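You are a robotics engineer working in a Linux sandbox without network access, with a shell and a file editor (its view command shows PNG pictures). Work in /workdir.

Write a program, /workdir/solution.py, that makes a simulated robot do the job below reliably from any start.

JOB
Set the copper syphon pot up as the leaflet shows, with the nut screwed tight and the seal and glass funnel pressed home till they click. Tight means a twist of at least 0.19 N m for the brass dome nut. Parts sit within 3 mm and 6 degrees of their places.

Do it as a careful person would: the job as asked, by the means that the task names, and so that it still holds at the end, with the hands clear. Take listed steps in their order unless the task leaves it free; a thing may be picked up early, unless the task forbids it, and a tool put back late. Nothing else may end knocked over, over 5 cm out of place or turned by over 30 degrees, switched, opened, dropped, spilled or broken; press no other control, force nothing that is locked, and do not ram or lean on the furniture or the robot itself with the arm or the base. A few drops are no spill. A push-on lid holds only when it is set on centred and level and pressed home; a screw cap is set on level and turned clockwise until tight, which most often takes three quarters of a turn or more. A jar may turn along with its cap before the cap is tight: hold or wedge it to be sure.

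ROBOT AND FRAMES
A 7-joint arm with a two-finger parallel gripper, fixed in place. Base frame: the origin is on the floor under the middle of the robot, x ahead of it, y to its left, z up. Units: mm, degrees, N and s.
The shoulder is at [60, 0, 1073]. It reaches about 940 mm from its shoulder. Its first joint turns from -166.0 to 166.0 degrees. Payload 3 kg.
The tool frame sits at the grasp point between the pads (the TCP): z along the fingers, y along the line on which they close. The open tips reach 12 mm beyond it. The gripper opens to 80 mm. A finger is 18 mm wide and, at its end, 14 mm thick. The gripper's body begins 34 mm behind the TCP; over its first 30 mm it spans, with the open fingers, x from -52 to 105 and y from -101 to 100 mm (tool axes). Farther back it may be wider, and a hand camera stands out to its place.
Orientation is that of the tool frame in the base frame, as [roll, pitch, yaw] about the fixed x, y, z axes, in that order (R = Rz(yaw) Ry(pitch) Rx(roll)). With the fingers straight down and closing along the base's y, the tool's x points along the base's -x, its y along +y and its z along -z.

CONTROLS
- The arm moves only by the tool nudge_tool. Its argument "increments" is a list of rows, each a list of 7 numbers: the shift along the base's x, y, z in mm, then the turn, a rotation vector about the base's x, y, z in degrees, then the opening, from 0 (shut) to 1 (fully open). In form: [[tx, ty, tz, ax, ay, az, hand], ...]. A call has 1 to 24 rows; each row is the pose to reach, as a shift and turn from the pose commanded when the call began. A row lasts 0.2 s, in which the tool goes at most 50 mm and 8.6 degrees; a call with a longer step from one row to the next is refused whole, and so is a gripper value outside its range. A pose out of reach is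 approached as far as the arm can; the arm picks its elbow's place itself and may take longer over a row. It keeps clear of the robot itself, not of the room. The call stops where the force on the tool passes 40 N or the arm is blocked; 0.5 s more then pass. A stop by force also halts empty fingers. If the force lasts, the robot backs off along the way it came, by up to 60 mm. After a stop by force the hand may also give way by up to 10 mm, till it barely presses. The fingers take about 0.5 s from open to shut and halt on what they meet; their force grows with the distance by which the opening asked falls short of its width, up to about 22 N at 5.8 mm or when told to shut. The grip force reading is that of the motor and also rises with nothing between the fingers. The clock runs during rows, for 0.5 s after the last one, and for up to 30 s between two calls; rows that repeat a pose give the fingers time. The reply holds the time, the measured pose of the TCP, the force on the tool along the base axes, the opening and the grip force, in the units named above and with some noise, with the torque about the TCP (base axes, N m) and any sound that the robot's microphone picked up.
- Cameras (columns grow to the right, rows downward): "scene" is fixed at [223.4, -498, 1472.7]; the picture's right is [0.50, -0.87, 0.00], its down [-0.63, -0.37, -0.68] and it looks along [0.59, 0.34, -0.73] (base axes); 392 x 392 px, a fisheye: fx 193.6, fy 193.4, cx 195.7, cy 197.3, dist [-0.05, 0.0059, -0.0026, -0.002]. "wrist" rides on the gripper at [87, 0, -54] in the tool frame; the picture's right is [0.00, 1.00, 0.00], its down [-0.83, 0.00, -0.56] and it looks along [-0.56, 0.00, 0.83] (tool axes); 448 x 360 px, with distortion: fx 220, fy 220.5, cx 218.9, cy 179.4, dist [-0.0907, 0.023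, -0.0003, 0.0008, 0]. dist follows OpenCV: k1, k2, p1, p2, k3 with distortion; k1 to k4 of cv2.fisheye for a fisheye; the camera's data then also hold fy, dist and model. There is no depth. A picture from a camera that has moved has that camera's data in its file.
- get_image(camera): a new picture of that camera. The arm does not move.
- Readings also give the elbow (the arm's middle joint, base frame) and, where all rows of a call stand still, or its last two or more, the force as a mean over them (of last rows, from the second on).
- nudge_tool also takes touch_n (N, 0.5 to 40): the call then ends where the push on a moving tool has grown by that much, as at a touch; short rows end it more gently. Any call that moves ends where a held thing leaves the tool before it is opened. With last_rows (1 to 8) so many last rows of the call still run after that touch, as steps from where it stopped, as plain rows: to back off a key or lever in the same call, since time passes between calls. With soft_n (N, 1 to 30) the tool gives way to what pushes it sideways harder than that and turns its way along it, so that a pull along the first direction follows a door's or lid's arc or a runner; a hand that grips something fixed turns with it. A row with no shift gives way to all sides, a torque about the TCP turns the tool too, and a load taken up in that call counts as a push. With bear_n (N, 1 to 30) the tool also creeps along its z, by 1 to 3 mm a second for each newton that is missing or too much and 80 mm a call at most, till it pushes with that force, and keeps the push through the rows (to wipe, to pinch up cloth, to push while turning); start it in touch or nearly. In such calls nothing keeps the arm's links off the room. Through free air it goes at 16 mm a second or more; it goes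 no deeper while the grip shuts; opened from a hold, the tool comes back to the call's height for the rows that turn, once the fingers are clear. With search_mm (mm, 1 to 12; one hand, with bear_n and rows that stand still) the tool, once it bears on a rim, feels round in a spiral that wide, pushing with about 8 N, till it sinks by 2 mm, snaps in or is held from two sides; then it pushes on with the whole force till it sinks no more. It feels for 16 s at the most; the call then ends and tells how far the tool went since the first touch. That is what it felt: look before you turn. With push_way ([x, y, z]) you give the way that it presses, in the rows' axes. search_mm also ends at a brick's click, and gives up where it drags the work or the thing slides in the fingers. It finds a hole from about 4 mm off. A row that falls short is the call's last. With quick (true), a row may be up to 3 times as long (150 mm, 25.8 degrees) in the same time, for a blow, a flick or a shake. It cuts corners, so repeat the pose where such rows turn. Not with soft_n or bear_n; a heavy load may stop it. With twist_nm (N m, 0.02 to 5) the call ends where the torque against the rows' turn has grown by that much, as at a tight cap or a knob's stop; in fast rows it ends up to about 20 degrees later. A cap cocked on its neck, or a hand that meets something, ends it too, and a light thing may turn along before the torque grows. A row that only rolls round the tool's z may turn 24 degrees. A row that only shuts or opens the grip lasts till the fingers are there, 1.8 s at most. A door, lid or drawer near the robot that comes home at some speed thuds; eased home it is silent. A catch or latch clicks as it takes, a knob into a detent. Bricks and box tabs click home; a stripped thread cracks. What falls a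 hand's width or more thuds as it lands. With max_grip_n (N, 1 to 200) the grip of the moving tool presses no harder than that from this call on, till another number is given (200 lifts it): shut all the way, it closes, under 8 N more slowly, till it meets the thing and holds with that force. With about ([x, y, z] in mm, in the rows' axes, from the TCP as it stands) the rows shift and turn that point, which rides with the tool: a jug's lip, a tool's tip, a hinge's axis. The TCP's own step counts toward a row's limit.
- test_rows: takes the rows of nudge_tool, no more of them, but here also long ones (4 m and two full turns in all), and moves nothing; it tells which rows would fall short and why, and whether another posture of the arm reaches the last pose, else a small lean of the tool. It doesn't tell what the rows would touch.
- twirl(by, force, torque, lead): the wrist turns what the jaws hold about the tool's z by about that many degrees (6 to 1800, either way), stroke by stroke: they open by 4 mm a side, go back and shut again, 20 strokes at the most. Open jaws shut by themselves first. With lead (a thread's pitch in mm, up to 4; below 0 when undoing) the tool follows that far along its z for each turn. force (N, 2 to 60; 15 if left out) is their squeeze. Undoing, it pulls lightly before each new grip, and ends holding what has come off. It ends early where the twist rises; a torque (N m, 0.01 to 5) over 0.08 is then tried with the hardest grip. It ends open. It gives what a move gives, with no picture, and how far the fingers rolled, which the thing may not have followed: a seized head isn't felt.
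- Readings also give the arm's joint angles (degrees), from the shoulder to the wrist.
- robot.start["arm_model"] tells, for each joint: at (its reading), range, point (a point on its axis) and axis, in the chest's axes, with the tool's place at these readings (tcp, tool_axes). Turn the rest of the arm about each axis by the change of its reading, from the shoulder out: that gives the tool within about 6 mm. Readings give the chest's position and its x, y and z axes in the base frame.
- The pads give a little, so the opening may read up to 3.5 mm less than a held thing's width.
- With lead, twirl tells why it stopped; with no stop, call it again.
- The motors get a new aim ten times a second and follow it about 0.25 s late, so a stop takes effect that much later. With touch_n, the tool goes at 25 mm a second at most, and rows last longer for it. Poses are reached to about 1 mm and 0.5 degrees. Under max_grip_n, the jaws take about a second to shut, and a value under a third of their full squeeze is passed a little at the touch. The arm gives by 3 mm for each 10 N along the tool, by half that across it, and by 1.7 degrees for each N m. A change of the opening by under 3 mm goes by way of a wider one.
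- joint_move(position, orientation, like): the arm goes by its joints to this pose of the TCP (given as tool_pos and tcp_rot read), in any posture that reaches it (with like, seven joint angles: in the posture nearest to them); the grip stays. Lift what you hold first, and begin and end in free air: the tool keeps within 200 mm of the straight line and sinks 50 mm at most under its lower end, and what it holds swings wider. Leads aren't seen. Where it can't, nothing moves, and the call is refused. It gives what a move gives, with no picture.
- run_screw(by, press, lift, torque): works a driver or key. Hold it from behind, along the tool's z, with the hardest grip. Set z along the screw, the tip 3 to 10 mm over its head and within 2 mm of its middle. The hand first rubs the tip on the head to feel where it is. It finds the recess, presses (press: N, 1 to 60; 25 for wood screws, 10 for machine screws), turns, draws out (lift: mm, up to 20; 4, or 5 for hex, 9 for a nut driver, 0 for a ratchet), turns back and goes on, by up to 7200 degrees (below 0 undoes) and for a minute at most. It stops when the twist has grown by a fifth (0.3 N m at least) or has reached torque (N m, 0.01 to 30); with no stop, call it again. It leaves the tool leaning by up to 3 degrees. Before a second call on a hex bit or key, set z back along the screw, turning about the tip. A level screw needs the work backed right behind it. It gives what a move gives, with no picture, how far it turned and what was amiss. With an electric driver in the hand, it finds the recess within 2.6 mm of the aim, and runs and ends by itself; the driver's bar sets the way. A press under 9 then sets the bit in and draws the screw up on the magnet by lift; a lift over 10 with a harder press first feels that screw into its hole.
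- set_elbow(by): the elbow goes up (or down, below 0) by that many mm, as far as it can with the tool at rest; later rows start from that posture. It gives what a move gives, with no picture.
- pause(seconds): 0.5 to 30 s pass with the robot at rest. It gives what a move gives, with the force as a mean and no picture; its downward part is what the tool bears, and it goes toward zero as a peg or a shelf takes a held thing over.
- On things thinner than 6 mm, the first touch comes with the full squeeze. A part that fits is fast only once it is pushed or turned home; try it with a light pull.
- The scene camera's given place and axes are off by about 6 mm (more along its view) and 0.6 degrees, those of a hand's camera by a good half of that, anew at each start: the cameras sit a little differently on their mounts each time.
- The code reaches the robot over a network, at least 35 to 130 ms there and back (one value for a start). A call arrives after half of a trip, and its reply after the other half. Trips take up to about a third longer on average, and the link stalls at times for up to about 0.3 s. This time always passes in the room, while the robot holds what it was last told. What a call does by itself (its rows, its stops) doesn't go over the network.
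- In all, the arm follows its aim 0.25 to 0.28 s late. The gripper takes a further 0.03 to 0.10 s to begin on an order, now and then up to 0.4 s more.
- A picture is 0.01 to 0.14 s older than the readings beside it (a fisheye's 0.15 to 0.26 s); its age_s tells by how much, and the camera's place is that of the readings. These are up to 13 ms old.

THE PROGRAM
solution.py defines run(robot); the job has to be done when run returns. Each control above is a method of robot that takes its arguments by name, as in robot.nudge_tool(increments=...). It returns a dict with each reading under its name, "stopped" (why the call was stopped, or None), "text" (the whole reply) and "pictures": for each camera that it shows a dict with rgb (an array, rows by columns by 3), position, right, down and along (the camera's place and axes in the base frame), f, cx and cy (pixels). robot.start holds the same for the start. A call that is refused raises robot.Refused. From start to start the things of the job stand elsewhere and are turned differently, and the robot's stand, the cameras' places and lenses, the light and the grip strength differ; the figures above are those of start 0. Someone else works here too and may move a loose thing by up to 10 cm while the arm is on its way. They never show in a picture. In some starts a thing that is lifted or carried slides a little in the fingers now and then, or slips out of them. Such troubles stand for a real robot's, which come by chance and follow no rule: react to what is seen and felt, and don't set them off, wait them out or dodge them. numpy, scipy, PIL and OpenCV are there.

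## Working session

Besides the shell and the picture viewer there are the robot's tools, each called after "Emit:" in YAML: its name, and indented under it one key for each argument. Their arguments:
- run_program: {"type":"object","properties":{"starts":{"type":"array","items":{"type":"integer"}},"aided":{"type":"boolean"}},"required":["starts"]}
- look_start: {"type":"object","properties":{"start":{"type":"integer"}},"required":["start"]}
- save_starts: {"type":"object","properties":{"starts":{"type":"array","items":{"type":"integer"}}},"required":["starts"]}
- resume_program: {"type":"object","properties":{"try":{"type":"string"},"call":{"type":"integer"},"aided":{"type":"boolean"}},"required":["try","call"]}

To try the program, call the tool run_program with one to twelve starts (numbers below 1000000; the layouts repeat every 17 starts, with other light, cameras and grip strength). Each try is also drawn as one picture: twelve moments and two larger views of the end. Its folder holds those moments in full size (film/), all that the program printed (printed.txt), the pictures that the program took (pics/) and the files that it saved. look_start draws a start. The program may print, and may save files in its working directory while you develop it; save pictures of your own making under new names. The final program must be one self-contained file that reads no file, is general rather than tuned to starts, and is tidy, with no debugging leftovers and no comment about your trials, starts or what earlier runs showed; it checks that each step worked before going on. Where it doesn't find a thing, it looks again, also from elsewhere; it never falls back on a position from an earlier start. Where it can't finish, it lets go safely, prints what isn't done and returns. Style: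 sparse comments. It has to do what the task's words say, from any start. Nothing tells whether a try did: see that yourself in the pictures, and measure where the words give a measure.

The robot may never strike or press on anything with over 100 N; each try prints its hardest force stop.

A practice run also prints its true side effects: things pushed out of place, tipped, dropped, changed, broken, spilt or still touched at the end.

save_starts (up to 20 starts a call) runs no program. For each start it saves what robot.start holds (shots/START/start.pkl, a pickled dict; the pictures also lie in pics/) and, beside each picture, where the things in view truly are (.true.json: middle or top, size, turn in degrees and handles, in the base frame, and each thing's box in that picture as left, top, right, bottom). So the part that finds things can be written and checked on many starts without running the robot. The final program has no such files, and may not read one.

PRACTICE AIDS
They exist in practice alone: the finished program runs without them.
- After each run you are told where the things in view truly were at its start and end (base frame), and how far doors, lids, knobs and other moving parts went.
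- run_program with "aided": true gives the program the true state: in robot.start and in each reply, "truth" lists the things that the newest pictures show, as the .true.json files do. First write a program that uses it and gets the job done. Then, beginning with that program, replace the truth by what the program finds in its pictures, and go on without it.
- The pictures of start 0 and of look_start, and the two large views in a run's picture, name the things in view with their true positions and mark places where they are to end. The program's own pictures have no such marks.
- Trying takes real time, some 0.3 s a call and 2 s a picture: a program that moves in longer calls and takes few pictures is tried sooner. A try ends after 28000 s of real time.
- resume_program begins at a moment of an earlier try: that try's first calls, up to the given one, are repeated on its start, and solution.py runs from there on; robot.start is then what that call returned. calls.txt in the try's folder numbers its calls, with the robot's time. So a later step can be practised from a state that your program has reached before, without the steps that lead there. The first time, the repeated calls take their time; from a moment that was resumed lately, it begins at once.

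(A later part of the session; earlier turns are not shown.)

```bash
cd /workdir && cat src/80_run.py
```

```text
# ---------------------------------------------------------------- the job

TIGHT, PITCH = 0.19, 1.25  # the nut: N m, and mm a turn
PRESSED = ("seal", "funnel")
GENTLY = (2, 0.7)  # N and mm a row: a hard touch on the funnel would lever it out of its seal
SHORT = 5  # mm; from there the funnel creeps home, as a knock would unseat the seal


class Job(Planner):
    def __init__(self, robot):
        super().__init__(robot)
        self.done, self.way_out = [], []
        self.grip = self.origin = self.lost_at = None

    def pick(self, step):
        arm, name = self.arm, step.name
        for _ in range(5):
            _, self.grip, stops = self.plan(step)
            if stops is None:
                raise Trouble("there is no room to take hold")
            arm.opening, before = self.grip.wide, self.places[name]
            self.travel(*stops)
            if not self.check(name, [arm.look()]):
                self.seek(name)
            elif apart(before, self.places[name])[0] < 4:
                break
        else:
            raise Trouble("it does not stay in its place")
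        grip = self.grip
        ready, grasp, *away = self.pick_stops(step, grip, facing(stops[1]))
        arm.settle(ready)
        self.way_out = [ready]
        if arm.feel(backed(grasp, 3), 4, 5):
            raise Trouble("the open hand met something")
        arm.settle(grasp)
        if grip.play:
            arm.grip(0)
            arm.grip(grip.wide)
        arm.grip(0)
        if abs(arm.width - grip.width + 0.7) > 3:
            raise Trouble("the fingers did not close on it")
        self.origin = self.as_gripped(step, grip, grasp)
        self.hold = inv(arm.tool) @ self.origin
        self.hold[1, 3] = (inv(grasp) @ self.origin)[1, 3]
        self.held, arm.holding = name, True
        del self.places[name]
        view = arm.look()
        self.hold = inv(view.tool) @ self.fit_level(name, view.tool @ self.hold, [view], 0.7, 1)[0]
        if name in SLENDER and arm.feel(raised(grasp, 20), 2, 3):  # Drawn askew, it would lift the board.
            arm.go(grasp)
            self.set_free(self.origin)
            self.way_out = [ready]
            raise Trouble("it jams in the board")
        self.way_out = []
        arm.go(*away, step=12)

    def set_down(self, step):
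        arm = self.arm
        if self.can_rack(step.name, self.grip, self.hold):
            self.insert(RACKS[step.name])
            self.let_go(arm.tool @ self.hold, 42 * (step.name in SLENDER))  # Its head slides down between the fingers.
            self.seek(step.name)
            return
        stops = self.plan_set_down(step, self.grip, self.origin, self.hold)[1]
        if stops is None:
            raise Trouble("there is no room to stand it up")
        self.travel(*stops)
        arm.settle(raised(stops[1], 18), 1)
        self.way_out = stops[:1]
        arm.feel(raised(stops[1], -1), 2.5)
        self.let_go(arm.tool @ self.hold)
        if not self.inspect(step.name, self.places[step.name]):
            self.seek(step.name)

    def fetch(self, step):
        """Gets the part into the hand; if it has fallen over or is hemmed in, it is first stood up in the open."""
        for _ in range(5):
            if not self.held:
                self.pick(step)
            if self.grip in step.grips:
                return
            self.set_down(step)
        raise Trouble("it will not stand up")

    def measure_hold(self, view):
        """Follows a part that has slid or swung between the pads; the stirrer, seen edge-on, would mislead."""
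        if self.held == "stirrer":
            return
        T = view.tool @ self.hold
        options = dict(R=turn(z=facing(view.tool)), pivot=apply(inv(self.hold), (0, 0, self.grip.back)))
        share = self.fit(self.held, T, [view], (0.1, 0.1, 0.1), (0.1, 0.1, 0.1), reaches=(1.5, 1.5), **options)[1]
        for shift, turns in (((0.05, 0.15, 3), (0, 0, 0)), ((0.3, 0.3, 3), (0.7, 4, 1))):
            fits = [self.fit(self.held, raised(T, -slide), [view], shift, turns, reaches=(6, 4, 3, 2, 1.5), **options)
                    for slide in (0, 4, 8, 12)]
            best, best_share = max(fits, key=lambda option: option[1])
            if best_share > max(1.13 * share + 0.02, 0.25):
                self.hold, share = inv(view.tool) @ best, best_share

    def carry_along(self, before):
        """The stand is loose on the table, and what is built on it goes along."""
        for name in self.done:
            self.places[name] = self.places["stand"] @ inv(before) @ self.places[name]

    def follow(self, name, view):
        """Measures a part of the pot anew, and tells how well it shows."""
        before = self.places[name]
        after, share = self.fit_level(name, before, [view], 1, 0.7, reaches=(5, 3, 2, 1.5))
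        if share > SURE:
            self.places[name] = after
            if name == "stand":
                self.carry_along(before)
        return share

    def line_up(self, step, spin):
        view = self.arm.look()
        self.measure_hold(view)
        if max(self.follow(name, view) for name in dict.fromkeys(("stand", step.onto))) < 0.2 and step in STEPS:
            raise Trouble("the stand is not where it was")
        return self.place_stops(step, self.hold, spin)[:-1]

    def shortfall(self, step):
        """How far the held part is above its seat."""
        return (self.arm.tool @ self.hold)[2, 3] - self.seat(step)[2, 3]

    def insert(self, step):
        arm = self.arm
        stops = self.plan_place(step, self.grip, self.hold)[1]
        if stops is None:
            raise Trouble("there is no room to set it in")
        spin = heading((inv(self.seat(step)) @ stops[-2] @ self.hold)[:3, 0])
        self.travel(*stops)
        *above, home = self.line_up(step, spin)
        self.way_out = above[::-1]
        mouth = min(step.rise, step.entry + 7)
        if len(above) > 1 or step.rise - mouth > 15:
            arm.settle(above[0], 0.8)
            if arm.feel(above[-1], 4, 5) or arm.feel(raised(home, mouth), 3, 5):
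                raise Trouble("it met something on the way in")
            home = self.line_up(step, spin)[-1]
        arm.settle(raised(home, mouth))
        arm.feel(raised(home, SHORT if step.name in PRESSED else -8), *(GENTLY if step.onto == "funnel" else (3, 2)))
        self.reach_depth(step)

    def place(self, step):
        self.insert(step)
        if step.name == "nut":
            self.screw(step)
        if step.name in PRESSED or step.onto == "funnel":
            self.click_home(step)
        if step.name in ("globe", "seal"):
            self.centre()
        self.release(step)

    def reach_depth(self, step):
        arm, depth = self.arm, step.depth
        if self.shortfall(step) > depth - 1:
            self.measure_hold(arm.look())
        if step.onto == "funnel":
            above = raised(arm.tool, 3)
            for shift in ((-1.5, 0, 0), (1.5, 0, 0), (0, 1.5, 0), (0, -1.5, 0), (-3, 0, 0), (3, 0, 0)):
                if self.shortfall(step) > depth:
                    arm.go(raised(arm.tool, 3), step=2)
                    arm.settle(shifted(above, turn(z=facing(above)) @ shift))
                    arm.feel(raised(arm.tool, -self.shortfall(step) - 5), *GENTLY)
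        else:
            stuck, end = self.shortfall(step), SHORT if step.name in PRESSED else -5
            if stuck > depth - 0.7:
                arm.bear(3)
            if depth < self.shortfall(step) < stuck - 5:
                arm.feel(raised(arm.tool, end - self.shortfall(step)), 3)
            if self.shortfall(step) > depth:
                arm.bear(6, search_mm=3)
            if self.shortfall(step) > depth:
                arm.feel(raised(arm.tool, end - self.shortfall(step)), 3)
        if self.shortfall(step) > depth + step.slack:
            raise Trouble("it does not go in")

    def centre(self):
        """The globe has some play in the fork, and belongs over the hearth."""
        arm = self.arm
        arm.ease()
        miss = (self.places["stand"] @ pose((*HEARTH, 0)) - arm.tool @ self.hold)[:3, 3] * [1, 1, 0]
        arm.nudge([shifted(arm.tool, unit(miss) * min(0.55 * norm(miss), 1.8))] * 2)

    def click_home(self, step):
        """Presses till the seal and the funnel have clicked, giving way to what holds the part askew."""
        arm, wanted = self.arm, len({*PRESSED} & {*self.done, step.name})
        for force in (4, 4, 4, 5, 5, 5, 7, 7, 10, 13):
            if arm.clicks >= wanted:
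                return
            if arm.feel(raised(arm.tool, -9), force, 0.4) and arm.clicks < wanted:
                arm.weigh()
                twist = np.array(arm.reply["moment"]) * [1, 1, 0]
                foot = (arm.tool @ self.hold)[:3, 3] + UP * {"seal": 11, "funnel": 98}.get(self.held, 0)
                move = np.r_[np.clip(arm.force[:2] / 3, -0.5, 0.5), 0, np.clip(8 * twist, -0.8, 0.8)]
                arm.nudge([raised(moved(arm.tool, move, foot), 1)] * 2)
        if arm.clicks < wanted and arm.popped:
            self.let_go(self.seat(step))
            raise Failure("the seal has come loose")
        if arm.clicks < wanted:
            raise Trouble("it does not click home")

    def screw(self, step):
        arm = self.arm
        arm.bear(5)
        arm.roll(-np.clip(arm.chain.range[6, 1] - 20 - arm.joints[6], 0, 120), 8, bear_n=6)
        arm.ease()
        self.set_free(self.seat(step))
        self.tighten(step)

    def tighten(self, step):
        arm, seated, twist = self.arm, apply(self.seat(step), self.grip.point), 0
        for _ in range(4):
            arm.call("twirl", by=1000, force=20, torque=0.22, lead=PITCH)
            arm.opening = self.grip.wide
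            if arm.stopped:
                break
            arm.settle(pose((*seated[:2], max(arm.tool[2, 3], seated[2] + 2)), arm.tool[:3, :3]))
        before = self.places["stand"]
        for _ in range(4):
            self.clasp(step)
            for _ in range(3):  # The jaws open in mid-turn: a hand that stops shut springs back and loosens the nut.
                if apart(before, self.places["stand"])[1] < 3:
                    arm.roll(-100, 5, opening=self.grip.wide)
                    self.clasp(step)
            for _ in range(10):
                arm.roll(-3, 2)
                twist = max(twist, arm.reply["moment"][2])
                if twist > TIGHT + 0.015:
                    return
        if twist < 0.7 * TIGHT:
            raise Trouble("it does not get tight")
        if twist < TIGHT:
            print(f"nut: the pads slip on it at {twist:.2f} N m, so no more could be measured")

    def clasp(self, step):
        """Takes the nut dead centre; off centre, the hand would crank the stand round."""
        arm = self.arm
        if arm.opening < self.grip.wide:
            arm.grip(self.grip.wide)
        R = aim(facing(arm.tool) + arm.joints[6] + 30)
        arm.go(pose(apply(self.seat(step), self.grip.point), R))
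        if self.follow("stand", arm.look()) < SURE:
            raise Trouble("the stand is not where it was")
        arm.settle(pose(apply(self.seat(step), self.grip.point), R), 0.7)
        arm.grip(0)
        if abs(arm.width - self.grip.width) > 3.5:
            raise Trouble("it is not on the post")
        if norm(arm.force[:2]) > 1.5:
            arm.nudge([shifted(arm.tool, arm.force * [0.4, 0.4, 0])] * 2)

    def set_free(self, place):
        self.places[self.held], self.held, self.way_out, self.arm.holding = place, None, [], False

    def let_go(self, place, opening=0):
        arm = self.arm
        arm.ease()
        if self.held:
            self.set_free(place)
        arm.grip(np.clip(self.grip.width + 8, opening, 80))
        arm.go(backed(arm.tool, 55), step=15)

    def sits(self, step, views):
        resting = self.seat(step) @ step.droop
        place = self.settle_on(step.name, [resting], views, 1.5)
        good = place is not None and apart(place, resting)[0] < 3 and apart(place, resting)[1] < 6
        self.places[step.name] = place if good else resting
        return good

    def release(self, step):
        self.let_go(self.seat(step) @ step.droop)
        view = self.arm.look()
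        self.follow("stand", view)
        if step.name == "nut":  # It has pulled the fork arm level, and turned it within its play.
            fits = [self.fit("fork arm", self.places["stand"] @ pose((*POST, 190), turn(z=spin)), [view],
                             (0.3, 0.3, 0), (0, 0, 2), pivot=np.zeros(3)) for spin in (-2.5, 0, 2.5)]
            self.places["fork arm"] = max(fits, key=lambda fit: fit[1])[0]
        if not self.sits(step, [view]) and step.name not in ("nut", *PRESSED):
            self.lost_at = self.seat(step)
            raise Trouble("it does not sit in its place")

    def put_back(self, step):
        arm, home = self.arm, self.origin @ inv(self.hold)
        lifted = raised(home, self.lift(step, self.origin))
        self.travel(*[backed(lifted, 70)] * self.grip.level, lifted, home, backed(home, 55))
        arm.go(lifted, step=12)
        arm.settle(lifted)
        arm.feel(raised(home, -8), 3)
        self.let_go(self.origin)

    def back_out(self):
        arm, way = self.arm, self.way_out
        if self.held and not arm.holding:
            self.lost_at = arm.tool @ self.hold
            self.set_free(self.origin)
        if self.grip and not self.held:
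            arm.grip(max(arm.opening, self.grip.wide))
        self.way_out = []
        if way:
            arm.go(*way, step=12)

    def regroup(self, step, afresh):
        """Gets clear and looks again; tells whether the part turns out to be in its place."""
        name = step.name
        self.back_out()
        if self.held and afresh:
            self.put_back(step)
        before = self.places["stand"]
        self.seek("stand")
        self.carry_along(before)
        if self.held:
            return False
        seat, last = self.seat(step), self.places[name] if self.lost_at is None else self.lost_at
        if norm((last - seat)[:2, 3]) < 30:
            views = self.seek(name, seat[:3, 3], [seat @ step.droop, raised(seat, 7)])
        else:
            views = self.seek(name, last[:3, 3])
        self.lost_at = None
        if apart(self.places[name], seat)[0] > 12:
            return False
        if name == "nut":
            self.places[name] = seat
            *stops, _ = self.pick_stops(step, self.grip, heading(seat[:2, 3]))
            self.travel(*stops)
            self.arm.go(raised(stops[1], 5), step=12)
            self.tighten(step)
            self.release(step)
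            return True
        if name in PRESSED:
            return self.arm.clicks > PRESSED.index(name)
        return self.places[name][2, 3] < seat[2, 3] + 5 and self.sits(step, views)

    def do(self, step):
        troubles = []
        while len(troubles) < 6 and troubles.count(Lost) < 2:
            try:
                if not (troubles and self.regroup(step, afresh=len(troubles) in (2, 4))):
                    self.fetch(step)
                    self.place(step)
                self.done.append(step.name)
                return
            except (Trouble, Slipped) as trouble:
                print(f"{step.name}: {trouble}")
                troubles.append(type(trouble))
        raise Failure(f"the {step.name} would not go in its place")

    def withdraw(self):
        """Leaves nothing in the hand, and the hand clear of the work."""
        arm = self.arm
        self.back_out()
        if self.held:
            self.put_back(STEPS[len(self.done)])
        for T in self.bench.perches(arm.tool, arm.joints, self.load()):
            way = self.bench.route(arm.tool, arm.joints, [T], self.load())
            if way:
                return arm.go(*way)


def run(robot):
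    job = Job(robot)
    try:
        job.survey()
        for step in STEPS:
            job.do(step)
        print("The syphon pot is set up.")
    except Exception as failure:
        print(f"Stopped: {failure}. Not done: {', '.join(step.name for step in STEPS[len(job.done):])}.")
    for _ in range(3):
        try:
            return job.withdraw()
        except Failure as failure:
            print(f"Withdrawing: {failure}")
```

```bash
cd /workdir && cat dev/build.sh dev/ed.py dev/load.py dev/lay.py dev/t_shift.py; ls dev tmp | head -150; ls -d */ ; ls runs 2>/dev/null | tail -20
```

```text
#!/bin/bash
cd /workdir; cat src/[1-8]*.py $@ > solution.py; python3 -c "import solution" && wc -l solution.py
def edit(p,*pairs):
    s=open(p).read()
    for a,b in pairs:
        assert s.count(a)==1,(p,a,s.count(a))
        s=s.replace(a,b)
    open(p,'w').write(s)
def between(p,a,b,new):
    s=open(p).read(); i=s.index(a); j=s.index(b,i) if b else len(s)
    open(p,'w').write(s[:i]+new+s[j:])
import glob, pickle, sys, time
for _f in sorted(glob.glob('/workdir/src/[1-8]*.py')): exec(compile(open(_f).read(),_f,'exec'))
MOUNT = pose((86.8, 0, -54.1), np.array([[0, 1, 0], [-0.82681, 0, -0.56248], [-0.56248, 0, 0.82681]]).T)
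def given(p): return pose(p['position'],Rotation.from_matrix(np.array([p['right'],p['down'],p['along']]).T).as_matrix())
def views_of(S,mount=MOUNT):
    """old shots (no pause): tool from the camera's place, with the constant bias taken out"""
    G=[given(x['pic'])@inv(MOUNT) for x in S]; d=np.median([x['p']-g[:3,3] for x,g in zip(S,G)],0); w=np.median([rotvec(x['R']@g[:3,:3].T) for x,g in zip(S,G)],0)
    V=[View(x['pic'],pose(g[:3,3]+d,turn(*w)@g[:3,:3]),x.get('width') or 80,mount) for x,g in zip(S,G)]
    for v,x in zip(V,S): v.name,v.truth,v.fresh=x.get('name'),x.get('truth'),x.get('fresh')
    return V
def run_views(run,mount=MOUNT): return views_of(pickle.load(open(glob.glob(f'/workdir/runs/{run}*/shots.pkl')[0],'rb')),mount)
def overlay(view,shape,T,others=(),size=420,label=''):
    P,n=view.outline(shape,T,others); k=view.sees(P); uv=view.project(P)
    if k.sum()<3: k[:]=True
    if len(uv)==0: uv=view.project(apply(T,shape.skin)); k=np.ones(len(uv),bool)
    lo,hi=uv[k].min(0),uv[k].max(0); c=(lo+hi)/2; h=max((hi-lo).max()/2+8,20); sc=size/(2*h)
    M=np.array([[-sc,0,size/2+sc*c[0]],[0,-sc,size/2+sc*c[1]]])
    im=cv2.warpAffine(view.rgb,M,(size,size),flags=cv2.INTER_CUBIC)
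    for p,ok in zip(uv@M[:,:2].T+M[:,2],k): cv2.circle(im,tuple((np.clip(p,-999,9999)*16).round().astype(int).tolist()),16,(0,255,255) if ok else (255,0,255),-1,cv2.LINE_AA,4)
    cv2.putText(im,label,(3,14),0,.45,(0,0,0),3);cv2.putText(im,label,(3,14),0,.45,(255,255,0),1)
    return im
def sheet(ims,cols=4,f='/workdir/tmp/s.png'):
    ims=list(ims)
    while len(ims)%cols: ims.append(np.zeros_like(ims[0]))
    cv2.imwrite(f,np.vstack([np.hstack(ims[i:i+cols]) for i in range(0,len(ims),cols)])[...,::-1])
KEY={'holder':'wick holder','arm':'fork arm'}
def true_pose(t):
    n=t['name'].split()[-1]; n=KEY.get(n,n)
    if n not in SHAPES: return n,None
    R=turn(z=t['yaw']); return n,pose(np.array(t['centre'])-R@SHAPES[n].middle,R)
def true_poses(ts):
    d={n:T for n,T in map(true_pose,ts) if T is not None}
    for t in ts:
        n,T=true_pose(t)
        if T is not None and t['tilt']<1: d[n][2,3]=t['foot_top_z'][0]
    return d
def survey(s, mount=None):
    f=sorted(glob.glob(f'/workdir/runs/02[01]_start{s}/shots.pkl'))[0]; S=pickle.load(open(f,'rb'))
    if mount is None: mount=pickle.load(open('/workdir/tmp/cal.pkl','rb'))[s]
    return views_of(S,mount),S[-1]['truth']
def six(C): return np.r_[C[:3,3],rotvec(C[:3,:3])]
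np.set_printoptions(suppress=True,linewidth=170,precision=2)
def shots(run):
    S=pickle.load(open(glob.glob(f'/workdir/runs/{run}/shots.pkl')[0],'rb'))
    for x in S:
        x['tool']=pose(x['p'],x['R'])
        if np.ndim(x['pic']['rgb'])<3: x['pic']['rgb']=cv2.imdecode(x['pic']['rgb'],1)
    return S
def view_of(x,mount=None): return View(x['pic'],x['tool'],x['width'],x['mount'] if mount is None else mount)
def truth_of(x,n):
    t=x['truth'].get(n)
    if t is None or t['name'] not in x['fresh']: return None
    T=pose(np.array(t['centre'])-turn(z=t['yaw'])@SHAPES[n].middle,turn(z=t['yaw']))
    if n=='stand': T[2,3]=750
    return T
exec(open('/workdir/dev/load.py').read())
import json
def layout(s):
    t={x['name']:x for c in('wrist','scene') for x in json.load(open(f'/workdir/shots/{s}/pics/000_{c}.true.json'))['things']}
    W=true_poses(t.values()); g=W['globe']; R=g[:3,:3]
    W['board']=pose(g[:3,3]-R@np.array(ON_BOARD['globe']),R)
    for k,v in ON_BOARD.items(): W[k]=W['board']@pose(v)
    W['stand']=pose((535,493,750),turn(z=-45)); return W
class Fake:
    def __init__(s,n): s.start=pickle.load(open(f'/workdir/shots/{n}/start.pkl','rb'))
ch=Chain(Fake(0).start)
def job_at(run,shot=None,call=None):
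    S=shots(run); x=S[shot]; C=pickle.load(open(f'/workdir/runs/{run}/calls.pkl','rb')); s=int(run.split('start')[1])
    j=Job(Fake(s%17)); j.places.update(x['places']); j.held,j.hold=x['held'],x['hold']; j.bench.table=j.places['stand'][2,3]; j.arm.mount=x['mount']
    r=[c[3] for c in C[:call or x['call']] if 'tool_pos' in c[3]][-1]; j.arm.note(r); j.arm.opening=0 if j.held else j.arm.width
    return j
def why(j,stops):
    b,load,A,q=j.bench,j.load(),j.arm.tool,j.arm.joints
    print('from',A[:3,3].round(),round(facing(A)),q.round(),'to',[T[:3,3].round() for T in stops],round(facing(stops[0])),'gaps',round(b.gap(apply(A,load)),1),round(b.gap(apply(stops[0],load)),1))
    t=time.time(); d=b.route(A,q,stops,load); print(' direct',d is not None)
    if d is None:
        way,high=b.change_posture(A,q,stops,load); print(' up',way[-1][:3,3].round(),'swing to',high.round(),j.arm.chain.forward(high)[0][:3,3].round(),f'{time.time()-t:.0f}s')
def plain(run,first=0):
    """views of an unaided run, calibrated"""
    F=sorted(glob.glob(f'/workdir/runs/{run}/pics/*wrist.json'))[1:]
    def one(f,mount):
        p=json.load(open(f)); p['rgb']=cv2.imread(f[:-4]+'png')[...,::-1].copy(); v=View(p,given(p)@inv(MOUNT),80,mount); v.n=int(f[-14:-11]); return v
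    V=[one(f,MOUNT) for f in F[:6]]; mount=calibrate(V,MOUNT)
    return V,[one(f,mount) for f in F[6:] if int(f[-14:-11])>=first],mount
exec(open('/workdir/dev/t_cover.py').read().split("if __name__")[0])
for st in STEPS[int(sys.argv[1]):int(sys.argv[2])]:
    out=[]
    for d,a in [((0,0),0),((12,12),0),((20,20),0),((0,0),9),((0,0),-9),((0,0),-18),((-15,-15),0),((15,-15),0),((-15,15),0),((10,10),6),((10,10),-8)]:
        j,_=world(3,st.name); holds=[]
        for g in st.grips:
            s=j.plan_pick(st,g)[1]
            if s: holds.append((g,inv(s[1])@j.as_gripped(st,g,s[1])))
        b=j.places['stand']; j.done=[x.name for x in STEPS[:STEPS.index(st)]]; j.places['stand']=moved(b,np.r_[d,0,0,0,a],apply(b,(*POST,0))); j.carry_along(b)
        out.append('/'.join(f'{j.plan_place(st,g,h)[0]:.0f}' for g,h in holds))
    print(st.name,'  '.join(out),flush=True)
dev:
ba.py
base.py
build.sh
calls.py
drop.py
drop2.py
e1.py
e2.py
e3.py
e4.py
e5.py
e6.py
ed.py
forkyaw.py
geo.py
globey.py
hits.py
kin.py
lay.py
load.py
log.py
p.sh
rect.py
shapes.py
show.py
slide2.py
slides.py
stir.py
sum.py
t_back.py
t_col.py
t_corner.py
t_cover.py
t_fall.py
t_fork.py
t_judge.py
t_judge2.py
t_judge3.py
t_lid.py
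t_lid2.py
t_multi.py
t_plan.py
t_plan2.py
t_right.py
t_scan.py
t_shift.py
t_stir.py
t_stock.py
t_tilt.py
t_turn.py
t_x.py
t_x2.py
t_x3.py
t_x4.py
tune.py
unused.py
x1.py
x2.py
x3.py
x4.py
x5.py
x6.py
x_pop.py
x_stir.py

tmp:
W5.pkl
a.py
a.txt
a1.py
b.py
b.txt
bad12.png
c.py
cal.pkl
cal2.pkl
cases.pkl
e.py
f0.png
f1.png
f2.png
final_046.py
final_048.py
j0.txt
j1.txt
j2.txt
j3.txt
judge0.pkl
judge1.pkl
p1.txt
p2.txt
s.png
s2.png
sol_039.py
solution_042.py
src_034
src_036
src_038
src_042
src_045
src_047
w0.png
w1.png
__pycache__/
dev/
pics/
runs/
shots/
src/
start0/
tmp/
047_start120
047_start121
047_start122
047_start123
047_start124
047_start125
047_start126
047_start127
048_start1012
048_start1026
049_start128
049_start129
049_start130
049_start131
049_start132
049_start133
049_start134
049_start135
049_start136
049_start142
```

```bash
cd /workdir && cat dev/log.py dev/drop2.py dev/sum.py dev/hits.py
```

```text
# ---- dev logging
import pickle, os, time, traceback
SHOTS, CALLS, TRUTH, LABEL, LOG, FRESH = [], [], {}, [''], [], []
KEY = {'holder': 'wick holder', 'arm': 'fork arm'}
def short(n): n = n.split()[-1]; return KEY.get(n, n)
def L(*a): LOG.append(f'[{len(CALLS)}] ' + ' '.join(str(np.round(x, 1).tolist()) if isinstance(x, np.ndarray) else f'{x:.2f}' if isinstance(x, float) else str(x) for x in a))
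class Spy:
    def __init__(s, robot):
        s._r = robot; s.start = robot.start; s.Refused = robot.Refused; s.last = robot.start; s._truth(robot.start)
    def _truth(s, r):
        if r.get('truth') is not None: FRESH[:] = [short(t['name']) for t in r['truth']]
        for t in r.get('truth') or []: TRUTH[short(t['name'])] = t
    def __getattr__(s, n):
        f = getattr(s._r, n)
        def g(**kw):
            r = f(**kw); s._truth(r)
            if n == 'get_image':
                SHOTS.append(dict(name=LABEL[0], pic=r['pictures'][kw['camera']], p=np.array(s.last['tool_pos']), R=Rotation.from_euler('xyz', s.last['tcp_rot'], degrees=True).as_matrix(), width=s.last['width'], truth=dict(TRUTH), fresh=[t['name'] for t in r.get('truth') or []], call=len(CALLS),
                                  mount=JOB[0].arm.mount, places=dict(JOB[0].places), held=JOB[0].held, hold=JOB[0].hold))
                L('  shot', len(SHOTS) - 1)
            elif 'tool_pos' in r: s.last = r
            CALLS.append((n, LABEL[0], kw, {k: v for k, v in r.items() if k not in ('pictures', 'truth')}))
            opts = {k: v for k, v in kw.items() if k not in ('increments', 'push_way', 'camera', 'seconds')}
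            if r.get('stopped') or r.get('heard') or 'bear_n' in kw or n in ('twirl', 'joint_move'):
                L('  ', n, opts if n != 'joint_move' else '', r['tool_pos'], 'F', r.get('mean force', r['wrist_force']), 'w', r['width'], (r.get('stopped') or '')[:70], r.get('heard') or '', r.get('fingers rolled', ''))
            return r
        return g
JOB = []
def err(name, T):
    if name not in FRESH or T is None: return 'no truth'
    t = TRUTH[name]; d = apply(T, SHAPES[name].middle) - t['centre']
    return f"err {d.round(1).tolist()} tilt {tilt(T):.1f}/{t['tilt']}" + ('' if SHAPES[name].round else f" yaw {heading(T[:3, 0]):.1f}/{t['yaw']}")
def hook(cls, name, after=None, before=None):
    f = getattr(cls, name)
    def g(s, *a, **k):
        if before: before(s, *a, **k)
        r = f(s, *a, **k)
        if after: after(s, r, *a, **k)
        return r
    setattr(cls, name, g)
QS = []
LAST = ['']
_print = print
def print(*a): LAST[0] = str(a[0]); _print(*a)
def qs(): r = ' '.join(f'{q:.2f}' for q in QS[-8:]); QS.clear(); return 'q ' + r
def lab(x):
    def f(s, step, *a, **k): LABEL[0] = step.name + ' ' + x; L('==', LABEL[0], LAST[0] if x == 'REGROUP' else '', 't', s.arm.reply['time_s'])
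    return f
hook(Scout, 'fit', lambda s, r, *a, **k: QS.append(r[1]))
hook(Scout, 'settle_on', lambda s, r, name, *a: L('see', name, err(name, r) if r is not None else 'NONE', qs()))
hook(Scout, 'seek', before=lambda s, n, *g: L('SEEK', n))
def fits(n, r): return '; '.join(f"{q:.2f} t{tilt(T):.0f} h{heading(T[:3, 2]):.0f} " + str((apply(T, SHAPES[n].middle) - TRUTH[n]['centre'] if n in TRUTH else T[:3, 3]).round().astype(int).tolist()).replace(' ', '') for q, T in r[:5])
hook(Scout, 'sightings', lambda s, r, n, v, a, reach, *x, **k: reach > 30 and (L('sight', n, TRUTH.get(n, {}).get('tilt'), fits(n, r)), qs()))
hook(Scout, 'judge', lambda s, r, n, *a: (L('judge', n, TRUTH.get(n, {}).get('tilt'), fits(n, r)), qs()))
hook(Job, 'set_down', before=lab('set_down'))
hook(Scout, 'survey', lambda s, r: L('table', s.bench.table, err('stand', s.places['stand'])))
hook(Job, 'pick', lambda s, r, st: L('picked', s.arm.width, 'lean', s.grip.lean, 'back', s.grip.back, 'at', float(s.grip.point[2]), 'yaws', s.grip.yaws, 'yaw', facing(s.arm.tool), qs()), lab('pick'))
hook(Job, 'place', before=lab('place'))
hook(Job, 'regroup', before=lab('REGROUP'))
hook(Job, 'measure_hold', lambda s, r, v: L('hold', err(s.held, v.tool @ s.hold), s.hold[:3, 3], qs()))
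hook(Job, 'follow', lambda s, r, n, v: L('follow', n, err(n, s.places[n]), qs()))
hook(Arm, 'roll', lambda s, r, d, *a, **k: L('roll', float(d), 'moment', s.reply['moment'][2], 'grip', s.reply['grip_force'], 'q7', s.joints[6], s.tool[:3, 3]))
hook(Job, 'reach_depth', lambda s, r, st: L('depth after', s.shortfall(st)), lambda s, st: L('depth', s.shortfall(st), 'off', ((s.arm.tool @ s.hold) - s.seat(st))[:2, 3]))
hook(Job, 'release', lambda s, r, st: L('placed', err(st.name, s.places[st.name]), 'off seat', (s.places[st.name] - s.seat(st))[:3, 3], qs(), *([err('fork arm', s.places['fork arm']), 'nutyaw', TRUTH.get('nut', {}).get('yaw')] if st.name == 'nut' else [])), lambda s, st: L('release', s.shortfall(st)))
hook(Job, 'clasp', lambda s, r, st: L('clasp', s.arm.tool[:3, 3], s.arm.force, 'nutyaw', TRUTH.get('nut', {}).get('yaw'), TRUTH.get('stand', {}).get('yaw')))
hook(Job, 'tighten', before=lambda s, st: L('nut yaw before', TRUTH.get('nut', {}).get('yaw')))
hook(Job, '__init__', lambda s, r, robot: JOB.append(s))
_run = run
def run(robot):
    t = time.time()
    try: _run(Spy(robot))
    except Exception: L(traceback.format_exc()); print(traceback.format_exc()[-600:])
    finally:
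        L('real', time.time() - t, 'cpu', time.process_time())
        open('log.txt', 'w').write('\n'.join(LOG) + '\n')
        for x in SHOTS: x['pic'] = dict(x['pic'], rgb=cv2.imencode('.webp', np.asarray(x['pic']['rgb']), [cv2.IMWRITE_WEBP_QUALITY, 101])[1])
        pickle.dump(SHOTS, open('shots.pkl', 'wb')); pickle.dump(CALLS, open('calls.pkl', 'wb'))

# ---- harness: drop board parts on their way
DROPS = {'wick holder': 0, 'globe': 0, 'filter': 1, 'stirrer': 1}
RNG = []
def state(n): t = TRUTH.get(n, {}); return f"{t.get('centre')} tilt {t.get('tilt')} yaw {t.get('yaw')}"
_insert = Job.insert
def insert(job, step):
    arm, n = job.arm, step.name
    if not RNG:
        RNG.append(np.random.default_rng(int(abs(job.homes[1][0]) * 1000) % 9999))
        DROPS['globe'] = int(RNG[0].random() < GLOBE)
    if step in STEPS and DROPS.get(n):
        DROPS[n] -= 1; rng = RNG[0]
        stops = job.plan_place(step, job.grip, job.hold)[1]
        way = job.bench.route(arm.tool, arm.joints, stops[:1], job.load()) or [raised(arm.tool, 30)]
        poses = [arm.tool] + [T for A, B in zip([arm.tool, *way], way) for T in stride(A, B, 10, 5)]
        k = int(len(poses) * rng.uniform(0.03, 0.12 if n == 'globe' else 0.4))
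        if n == 'globe': arm.go(pose(arm.tool[:3, 3] + [rng.uniform(-30, 30), rng.uniform(-45, -15), -20], aim(facing(arm.tool), job.grip.lean - rng.uniform(0, 35))))
        elif k: arm.go(*poses[:k + 1][::-4][::-1])
        LABEL[0] = n + ' DROP'; L('## drop', n, (arm.tool @ job.hold)[:3, 3])
        arm.holding = False; arm.grip(job.grip.width + 14); arm.grip(0)
        raise Slipped('dropped')
    if step not in STEPS: LABEL[0] = n + ' rack'; L('==', LABEL[0], state(n))
    _insert(job, step)
Job.insert = insert
hook(Scout, 'seek', lambda s, r, n, *a: L('## found', n, err(n, s.places[n]), state(n), 'h', heading(s.places[n][:3, 2])))
GLOBE = 0
def _run(robot):
    job = Job(robot); job.survey()
    for step in STEPS:
        try: job.do(step); _print('##', step.name, 'ok', state(step.name))
        except Failure as f:
            _print('##', step.name, 'FAILED', state(step.name)); L('## FAILED', step.name)
            try:
                job.back_out()
                if job.held: job.put_back(step)
            except Failure: return
            if step.name not in ('wick holder', 'filter'): return
"""notable lines of the logs of a run"""
import sys,glob,re,os,numpy as np
for f in sorted(sum((glob.glob(f'/workdir/runs/{r}*/log.txt') for r in sys.argv[1:]),[]),key=lambda f:(f[14:17],int(f.split('start')[1].split('/')[0]))):
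    out=[]; cur=''; last=None; shot=''; nut=[]; y0=None; grip=''; srch=[]
    for l in open(f):
        l=l.rstrip().replace('nudge_tool','').replace(', ',' ')
        if ' shot ' in l: shot=l.split()[-1]; continue
        if ' == ' in l: cur=l.split('== ')[1].split(' t ')[0].strip()
        note=any(k in l for k in ('REGROUP','NONE','Traceback','Error','left the tool','pop','crack','thud','passed','blocked'))
        if 'search_mm' in l: srch.append(cur[:3])
        m=re.search(r'err \[([^]]*)\]',l)
        if m and np.hypot(*map(float,m[1].split()[:2]))>float(os.environ.get('E',3)) and 'stirrer' not in l+cur and cur: note=True
        if ' hold ' in l:
            h=np.array(list(map(float,re.findall(r'\[([^]]*)\]',l)[-1].split())))
            if last is not None and last[0]==cur and np.linalg.norm(h-last[1])>4: note=True; l+=f' SLID {np.linalg.norm(h-last[1]):.1f}'
            last=cur,h
        if ' roll -3.00 ' in l: w=l.split(); nut.append(w[4].replace('0.','.')); grip=w[6]
        if 'nut yaw before' in l and 'None' not in l: y0=float(l.split()[-1])
        if 'nutyaw' in l and 'clasp' not in l and y0 is not None: nut.append(f'd{(float(l.split()[-1])-y0+180)%360-180:.0f}')
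        if note: out.append(f'  {cur[:12]} s{shot} '+re.sub(' +',' ',l)[:150])
    print(f.split('/')[3],l.split('] ')[-1][:9],'grip',grip,'nut',*nut,'search',*srch,'|',open(f.replace('log.txt','printed.txt')).read().strip().split('\n')[-1][:70])
    if out: print('\n'.join(out[:int(os.environ.get("N",14))]))
exec(open('/workdir/dev/lay.py').read())
for run in sys.argv[1:]:
    S=shots(run); C=pickle.load(open(f'/workdir/runs/{run}/calls.pkl','rb')); last={}
    for i,x in enumerate(S):
        for n in ('board','stand'):
            t=x['truth'].get(n)
            if t:
                if n in last and (norm(np.subtract(t['centre'],last[n][1]['centre']))>4 or abs(t['yaw']-last[n][1]['yaw'])>3): print(run,n,'shots',last[n][0],i,'calls',S[last[n][0]]['call'],x['call'],x['name'],last[n][1]['centre'],last[n][1]['yaw'],'->',t['centre'],t['yaw'],t['tilt'])
                if t['name'] in x['fresh'] or n not in last: last[n]=(i,t)
```

```bash
cd /workdir && ls -lt tmp/*.py dev/*.py | head -8; cat tmp/c.py | head -40; echo ------; cat tmp/b.py | head -40; echo -----; cat tmp/a.py | head -40; echo ----; cat dev/t_cover.py
```

```text
-rw-r--r-- 1 agent agent   738 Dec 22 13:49 dev/t_shift.py
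-rw-r--r-- 1 agent agent   628 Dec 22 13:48 dev/hits.py
-rw-r--r-- 1 agent agent  1993 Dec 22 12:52 dev/drop2.py
-rw-r--r-- 1 agent agent  1520 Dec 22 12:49 dev/t_cover.py
-rw-r--r-- 1 agent agent  1881 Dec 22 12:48 dev/t_multi.py
-rw-r--r-- 1 agent agent  1043 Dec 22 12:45 dev/t_right.py
-rw-r--r-- 1 agent agent 89049 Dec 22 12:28 tmp/final_048.py
-rw-r--r-- 1 agent agent  5643 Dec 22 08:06 dev/log.py
sys_argv=__import__('sys').argv; sys_argv.append('x')
exec(open('/workdir/tmp/b.py').read())
D[:]=[d for d in D if d[3].eye[2]>d[4][2,3]+235]
print(len(D))
def mk4(r=35,z=209,b=1.5,h=1.5,body=35.9,sq=0.0,sh=34,k=124):
    a=np.radians(np.arange(15,360,30)); c,s=np.cos(a),np.sin(a); e=1-sq
    ring=list(zip(r+b*np.sign(c)*abs(c)**e,z+h*np.sign(s)*abs(s)**e))
    return Shape(Lathe([(0, 0), (6.7, 0), (6.7, 98), (0, 98)], glass=True),
        Lathe([(0, 98), (12.8, 98), (12.8, 107), (0, 107)]),
        Lathe([(7, 107), (12, 107), (22, 110), (30, 116), (sh, k), (body, 135), (body, z), (34,z),(33.6, 134),
               (32, 125), (27.5, 118.5), (21, 113), (7, 109)], glass=True),
        Lathe(ring))
P=dict(r=35,z=209,b=1.5,h=1.5,body=35.9,sq=0.2); st=dict(r=.25,z=.3,b=.2,h=.2,body=.25,sq=.25)
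def sc(P):
    m,s=ev(mk4(**P)); return m[2]-.02*abs(m[0])-.02*s[0],m,s
best=sc(P)
for it in range(2):
    for k in P:
        for sg in (1,-1):
            Q=dict(P); Q[k]+=sg*st[k]; r=sc(Q)
            if r[0]>best[0]: best,P=r,Q; break
    print(P,best,flush=True)
for nm,sh in (('new',mk4(**P)),('old',SHAPES['funnel'])):
  for re,m in (((3,2.5,2,1.5,1.5),(0,)),((4,3,2,1.5),(-2.5,0,2.5))): print(nm,re,m,basin(sh,re,m))
------
__name__='x'
exec(open('/workdir/tmp/a.py').read())
def mk2(r=34.7,z=208.9,b=1.35,body=35.9,low=0):
    return Shape(Lathe([(0, 0), (6.7, 0), (6.7, 98), (0, 98)], glass=True),
        *([Lathe([(7, 98), (12.8, 98), (12.8, 107), (7, 107)])] if low else []),
        Lathe([(0, 98), (12.8, 98), (12.8, 107), (22, 110), (30, 116), (34, 124), (body, 135), (body, z-1), (r, z), (33.6, z-1), (33.6, 134),
               (32, 125), (27.5, 118.5), (21, 113), (7, 109),(0,109)], glass=True),
        Lathe(arc(r,z,b,15,345,12)))
def mk3(r=34.7,z=208.9,b=1.35,body=35.9,low=0):
    return Shape(Lathe([(0, 0), (6.7, 0), (6.7, 98), (0, 98)], glass=True),
        Lathe([(7, 98), (12.8, 98), (12.8, 107), (7, 107)]),
        Lathe([(7, 107), (12, 107), (22, 110), (30, 116), (34, 124), (body, 135), (body-.4, z), (34,z),(33.6, 134),
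               (32, 125), (27.5, 118.5), (21, 113), (7, 109)], glass=True),
        Lathe(arc(r,z,b,15,345,12)))
def basin(sh,reaches,multi=(0,)):
    out=[]
    for r,i,n,v,T,oth in D[::2]:
        R=turn(z=heading(T[:3,3]-v.eye)); row=[]
        for s in (-3,3):
            F,q=max((refine(sh,shifted(T,R@[s+m,.8,0]),[v],freedom((2,2,0),(0,0,0)),oth,reaches=reaches) for m in multi),key=lambda o:o[1]); row.append(((F[:3,3]-T[:3,3])@R)[0])
        out.append(row)
    o=np.array(out); return o.mean(0),np.percentile(abs(o),[50,90,100])
if len(sys.argv)<2:
  for k in (dict(),dict(b=1.5),dict(b=1.65),dict(b=1.5,z=208.6),dict(b=1.5,z=209.2),dict(b=1.5,r=34.4),dict(b=1.5,r=35),dict(b=1.5,body=35.6)): print(k,ev(mk3(**k)))
  sh=mk3(b=1.5)
  for re,m in (((3,2.5,2,1.5,1.5),(0,)),((6,4,3,2,1.5),(0,)),((4,3,2,1.5),(-2.5,0,2.5))): print(re,m,basin(sh,re,m))
-----
exec(open('/workdir/dev/lay.py').read())
for f in sorted(glob.glob('/workdir/runs/02[234]_*/shots.pkl')):
    r=f.split('/')[3]; S=shots(r); out=[]
    for i,x in enumerate(S):
        n=x['name'][:-6]
        if x['name'].endswith(' place') and not x['held'] and S[i-1]['held']==n:
            j=job_at(r,i); v=view_of(x); st=[s for s in STEPS if s.name==n][0]; j.places[n]=j.seat(st); j.done=[]
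            qs=[]; f0=j.fit
            def ff(*a,**k): o=f0(*a,**k); qs.append(o[1]); return o
            j.fit=ff; j.follow('stand',v); qs.clear()
            g=j.sits(st,[v]); out.append(f"{n[:3]} {'' if g else 'NO '}{max(qs):.2f} {apart(j.places[n],j.seat(st))[0]:.1f}")
    print(r,' | '.join(out))
----
exec(open('/workdir/dev/lay.py').read())
def world(s,n):
    W=layout(s); j=Job(Fake(s)); 
    for k in ON_TABLE: W.setdefault(k,pose((480,330,750)))
    j.places.update(W); j.homes=[W[k][:3,3] for k in ON_TABLE]
    for st in STEPS:
        if st.name==n: return j,st
        j.places[st.name]=j.seat(st)
def show(j,st,tag):
    n=st.name; P=j.places[n]; t=time.time(); m,g,stops=j.plan(st); c=apply(P,SHAPES[n].middle)
    r='none' if stops is None else f"m{m:.0f} l{g.lean} h{g.point[2]:.0f} b{g.back:.1f} y{g.yaws} "+('rack' if j.can_rack(n,g,inv(stops[1])@j.as_gripped(st,g,stops[1])) else 'move')
    print(tag,n,apply(inv(j.places['board']),c).round(),'r',round(norm(c[:2]-(60,0))),'t',round(tilt(P)),'h',round(wrap(heading(P[:3,2])-heading(c))),r,f'{time.time()-t:.0f}s',flush=True)
if __name__=='__main__':
  if sys.argv[1]=='cases':
    for s,n,P in pickle.load(open('/workdir/tmp/cases.pkl','rb')):
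        j,st=world(s%17,n); j.places.update(P); show(j,st,s)
  else:
    n=sys.argv[1]; rng=np.random.default_rng(1)
    for k in range(int(sys.argv[2])):
        j,st=world(k%17,n); sh=SHAPES[n]; a=j.places[n][:3,3]; b=j.seat(st)[:3,3]
        while True:
            c=a+(b-a)*rng.uniform(0,.5)+rng.normal(0,45,3); c[2]=750+20*(abs(apply(inv(j.places['board']),c)[:2])<(115,56)).all()
            T=shifted(sh.lying({'filter':99,'stirrer':90,'wick holder':72,'globe':100}[n],int(rng.integers(360))),c)
            if j.bench.gap(apply(raised(T,1),sh.skin),[n])>0.3: break
        j.places[n]=T; show(j,st,k)
```

```bash
cd /workdir && for r in 128 129 130 133 134 136; do echo "== $r"; grep -n -E "judge filter|sight filter|## |shot" runs/049_start$r/log.txt | awk '/## drop filter/{p=1} /## drop stirrer/{p=0} p' | cut -c1-170 | head -24; done
```

```text
== 128
253:[344] ## drop filter [401.2, 664.7, 930.9]
257:[349]   shot 57
258:[352]   shot 58
262:[353] ## found stand err [-0.2, -0.2, 2.6] tilt 0.0/0 yaw -45.8/-46.0 [534.0, 493.0, 854.0] tilt 0 yaw -46.0 h 0.00
264:[355]   shot 59
265:[358]   shot 60
268:[359] sight filter 85 0.41 t99 h53 [-8,-5,10]; 0.36 t86 h64 [-9,-6,17]; 0.31 t86 h-47 [37,-183,15]; 0.27 t86 h-49 [23,-195,15]; 0.27 t86 h163 [-44,92,17]
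269:[361]   shot 61
272:[367]   shot 62
273:[368] judge filter 85 0.27 t99 h70 [6,-4,10]; 0.27 t99 h70 [7,-5,10]; 0.26 t97 h68 [5,-4,9]; 0.26 t97 h68 [5,-4,9]; 0.24 t86 h167 [-27,-12,-3]
274:[371]   shot 63
275:[372] judge filter 85 0.25 t99 h65 [3,-3,10]; 0.25 t99 h46 [-7,4,10]; 0.23 t96 h48 [-7,3,8]; 0.22 t97 h68 [5,-4,9]; 0.21 t86 h59 [-16,10,17]
276:[374]   shot 64
277:[377]   shot 65
278:[378] judge filter 85 0.25 t91 h-51 [71,-187,9]; 0.24 t99 h-45 [38,-190,8]; 0.23 t93 h-45 [39,-192,10]; 0.22 t99 h-54 [68,-186,8]; 0.21 t99 h37 [39,-180,8]
279:[381]   shot 66
280:[385]   shot 67
281:[386] judge filter 85 0.23 t95 h-45 [39,-193,8]; 0.22 t99 h-55 [45,-212,8]; 0.22 t106 h44 [41,-177,12]; 0.21 t99 h-144 [27,-182,8]; 0.21 t99 h-45 [38,-193,8]
282:[388]   shot 68
283:[389] judge filter 85 0.21 t36 h-147 [9,-199,14]; 0.19 t39 h-113 [17,-205,13]; 0.18 t99 h-45 [39,-193,8]; 0.18 t99 h-45 [39,-193,8]; 0.18 t71 h131 [40,-215,20]
284:[391]   shot 69
285:[394]   shot 70
286:[395] judge filter 85 0.20 t95 h154 [-54,103,16]; 0.18 t99 h140 [-32,101,10]; 0.17 t99 h152 [-55,108,10]; 0.16 t101 h140 [-33,100,9]; 0.15 t72 h177 [-66,101,23]
287:[397]   shot 71
== 129
244:[345] ## drop filter [327.8, 730.9, 889.8]
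248:[350]   shot 53
249:[353]   shot 54
253:[354] ## found stand err [-0.0, -1.0, 2.6] tilt 0.0/0 yaw -45.9/-46.0 [534.0, 494.0, 854.0] tilt 0 yaw -46.0 h 0.00
255:[356]   shot 55
256:[359]   shot 56
259:[360] sight filter 99 0.64 t99 h-48 [0,-1,0]; 0.55 t86 h-50 [-1,-1,7]; 0.34 t99 h-54 [234,76,0]; 0.34 t86 h129 [-38,45,7]; 0.31 t86 h-74 [191,120,27]
260:[362]   shot 57
261:[365]   shot 58
262:[366] judge filter 99 0.48 t99 h-48 [0,0,0]; 0.46 t98 h-49 [0,0,1]; 0.45 t98 h-49 [0,0,1]; 0.45 t98 h-49 [0,0,1]; 0.45 t97 h-49 [0,0,2]
263:[366] ## found filter err [0.1, -0.1, -0.1] tilt 99.0/99 [242.0, 605.0, 764.0] tilt 99 yaw 93.0 h -48.09
265:[370]   shot 59
267:[379]   shot 60
273:[387]   shot 61
283:[400]   shot 62
284:[403]   shot 63
287:[404] ## found filter err [0.8, -0.1, -2.0] tilt 0.0/0 [406.0, 739.0, 903.0] tilt 0 yaw 65.0 h 0.00
289:[406]   shot 64
291:[418]   shot 65
294:[424]   shot 66
298:[431]   shot 67
306:[440]   shot 68
311:[443]   shot 69
313:[452]   shot 70
== 130
297:[382] ## drop filter [365.9, 627.8, 920.2]
301:[387]   shot 66
302:[390]   shot 67
305:[391] ## found stand err [-0.8, -0.7, 2.6] tilt 0.0/0 yaw -45.1/-45.0 [535.0, 494.0, 854.0] tilt 0 yaw -45.0 h 0.00
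307:[393]   shot 68
308:[396]   shot 69
311:[397] sight filter 90 0.41 t99 h48 [-9,-3,12]; 0.38 t86 h53 [-11,-1,19]; 0.30 t86 h-49 [62,-143,17]; 0.30 t99 h39 [63,-106,-8]; 0.29 t86 h159 [-53,110,19]
312:[399]   shot 70
313:[403]   shot 71
314:[404] judge filter 90 0.37 t91 h50 [0,-1,3]; 0.37 t91 h50 [-1,-1,3]; 0.36 t91 h51 [-1,-1,3]; 0.30 t99 h47 [-2,-1,12]; 0.26 t99 h51 [-4,0,12]
315:[406]   shot 72
318:[412]   shot 73
319:[413] judge filter 90 0.24 t99 h-47 [65,-149,10]; 0.24 t18 h35 [51,-150,39]; 0.24 t86 h135 [67,-176,17]; 0.23 t99 h45 [71,-149,10]; 0.22 t93 h-45 [65,-151,12]
320:[415]   shot 74
321:[416] judge filter 90 0.21 t93 h-45 [66,-150,14]; 0.21 t86 h-78 [90,-150,17]; 0.20 t86 h47 [48,-118,-1]; 0.20 t99 h-47 [65,-150,10]; 0.20 t99 h-50 [50,-163,10]
322:[418]   shot 75
323:[421]   shot 76
324:[422] judge filter 90 0.23 t55 h101 [47,-122,7]; 0.21 t99 h-26 [102,-114,10]; 0.18 t86 h126 [94,-95,17]; 0.18 t19 h136 [79,-86,24]; 0.18 t86 h128 [67,-122,17]
325:[424]   shot 77
326:[425] judge filter 90 0.20 t86 h125 [84,-103,17]; 0.19 t55 h165 [83,-86,7]; 0.18 t55 h101 [47,-123,7]; 0.17 t84 h126 [82,-102,18]; 0.17 t86 h-153 [68,-101,-1]
327:[427]   shot 78
328:[430]   shot 79
329:[431] judge filter 90 0.27 t88 h156 [-56,128,-3]; 0.23 t99 h145 [-32,121,-8]; 0.21 t86 h153 [-76,100,19]; 0.20 t98 h146 [-32,121,-7]; 0.19 t99 h136 [-43,112,12]
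330:[433]   shot 80
== 133
254:[344] ## drop filter [313.4, 714.3, 836.1]
257:[349]   shot 57
258:[352]   shot 58
262:[353] ## found stand err [0.1, -0.2, 2.6] tilt 0.0/0 yaw -42.5/-43.0 [536.0, 502.0, 854.0] tilt 0 yaw -43.0 h 0.00
264:[355]   shot 59
265:[358]   shot 60
268:[359] sight filter 107 0.53 t99 h180 [1,-1,5]; 0.42 t86 h-178 [-3,-2,12]; 0.29 t86 h-56 [224,-81,32]; 0.29 t99 h-46 [228,-76,25]; 0.26 t86 h-52 [65,-46,32]
269:[361]   shot 61
270:[364]   shot 62
271:[365] judge filter 107 0.44 t110 h177 [0,0,3]; 0.42 t99 h-178 [-2,-2,5]; 0.40 t105 h178 [0,0,2]; 0.39 t104 h179 [-1,-1,3]; 0.38 t100 h-178 [-2,-2,5]
272:[365] ## found filter err [-0.2, -0.4, 2.7] tilt 109.5/107 [230.0, 751.0, 759.0] tilt 107 yaw 143.0 h 177.06
274:[369]   shot 63
276:[377]   shot 64
285:[388]   shot 65
296:[402]   shot 66
297:[405]   shot 67
300:[406] ## found filter err [1.1, 0.0, -2.0] tilt 0.0/0 [384.0, 718.0, 903.0] tilt 0 yaw -92.0 h 0.00
302:[408]   shot 68
304:[417]   shot 69
307:[422]   shot 70
311:[426]   shot 71
319:[436]   shot 72
324:[439]   shot 73
326:[446]   shot 74
== 134
236:[307] ## drop filter [327.6, 726.9, 840.2]
239:[312]   shot 52
240:[315]   shot 53
243:[316] ## found stand err [-0.7, -0.3, 2.6] tilt 0.0/0 yaw -46.1/-46.0 [535.0, 493.0, 854.0] tilt 0 yaw -46.0 h 0.00
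245:[318]   shot 54
246:[321]   shot 55
249:[322] sight filter 0 0.29 t86 h159 [100,-71,-46]; 0.29 t99 h48 [21,21,-33]; 0.28 t86 h160 [92,-56,-26]; 0.27 t86 h178 [71,-28,-26]; 0.27 t86 h162 [121,-5,-26]
250:[324]   shot 56
251:[327]   shot 57
252:[328] judge filter 0 0.18 t37 h-152 [65,-64,-28]; 0.17 t57 h179 [100,-80,-36]; 0.15 t86 h157 [93,-70,-46]; 0.15 t86 h151 [102,-91,-46]; 0.15 t58 h-152 [83,-54,-11]
253:[330]   shot 58
254:[331] judge filter 0 0.15 t60 h-51 [62,-56,-38]; 0.15 t57 h178 [99,-80,-36]; 0.14 t99 h-37 [90,-53,-33]; 0.14 t39 h-158 [66,-65,-29]; 0.13 t86 h-34 [110,-64,-26]
255:[333]   shot 59
256:[336]   shot 60
257:[337] judge filter 115 0.21 t58 h-173 [73,-8,27]; 0.18 t36 h-109 [89,-16,33]; 0.17 t86 h-159 [90,-34,16]; 0.17 t86 h-159 [63,-19,16]; 0.16 t89 h-148 [65,-24,13]
258:[339]   shot 61
259:[342]   shot 62
260:[343] judge filter 115 0.21 t36 h-101 [154,-105,35]; 0.16 t99 h64 [142,-79,9]; 0.14 t73 h163 [152,-126,-1]; 0.14 t50 h-179 [134,-75,32]; 0.13 t86 h162 [152,-125,-4]
261:[346]   shot 63
262:[350]   shot 64
263:[351] judge filter 115 0.24 t86 h-31 [101,-94,-4]; 0.19 t97 h-29 [112,-100,-10]; 0.17 t50 h2 [113,-56,28]; 0.16 t105 h58 [141,-77,3]; 0.16 t86 h-144 [136,-107,16]
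264:[354]   shot 65
267:[360]   shot 66
268:[361] judge filter 115 0.26 t99 h139 [212,-51,9]; 0.25 t99 h-18 [173,-29,9]; 0.22 t100 h138 [211,-51,9]; 0.21 t98 h-19 [173,-30,10]; 0.18 t106 h-16 [178,-36,16]
== 136
265:[366] ## drop filter [417.3, 656.6, 944.2]
269:[371]   shot 62
270:[374]   shot 63
274:[375] ## found stand err [0.1, 0.3, 2.6] tilt 0.0/0 yaw -45.4/-47.0 [535.0, 494.0, 854.0] tilt 0 yaw -47.0 h 0.00
276:[377]   shot 64
277:[380]   shot 65
280:[381] sight filter 99 0.55 t99 h-160 [1,1,0]; 0.44 t86 h-156 [0,-2,7]; 0.39 t86 h21 [56,21,7]; 0.33 t99 h24 [52,22,0]; 0.31 t86 h163 [118,34,27]
281:[383]   shot 66
282:[386]   shot 67
283:[387] judge filter 99 0.54 t99 h-160 [1,1,0]; 0.51 t97 h-159 [1,1,1]; 0.51 t98 h-159 [1,1,1]; 0.51 t97 h-159 [1,1,1]; 0.47 t99 h-160 [0,0,1]
284:[387] ## found filter err [0.7, 1.1, -0.1] tilt 99.0/99 [354.0, 633.0, 764.0] tilt 99 yaw -76.0 h -159.98
286:[389]   shot 68
288:[398]   shot 69
295:[407]   shot 70
303:[417]   shot 71
306:[421]   shot 72
307:[424]   shot 73
311:[425] ## found stand err [0.3, 0.5, 2.6] tilt 0.0/0 yaw -45.4/-47.0 [535.0, 494.0, 854.0] tilt 0 yaw -47.0 h 0.00
313:[427]   shot 74
314:[428] ## FAILED filter
318:[434]   shot 75
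320:[445]   shot 76
326:[451]   shot 77
327:[454]   shot 78
```

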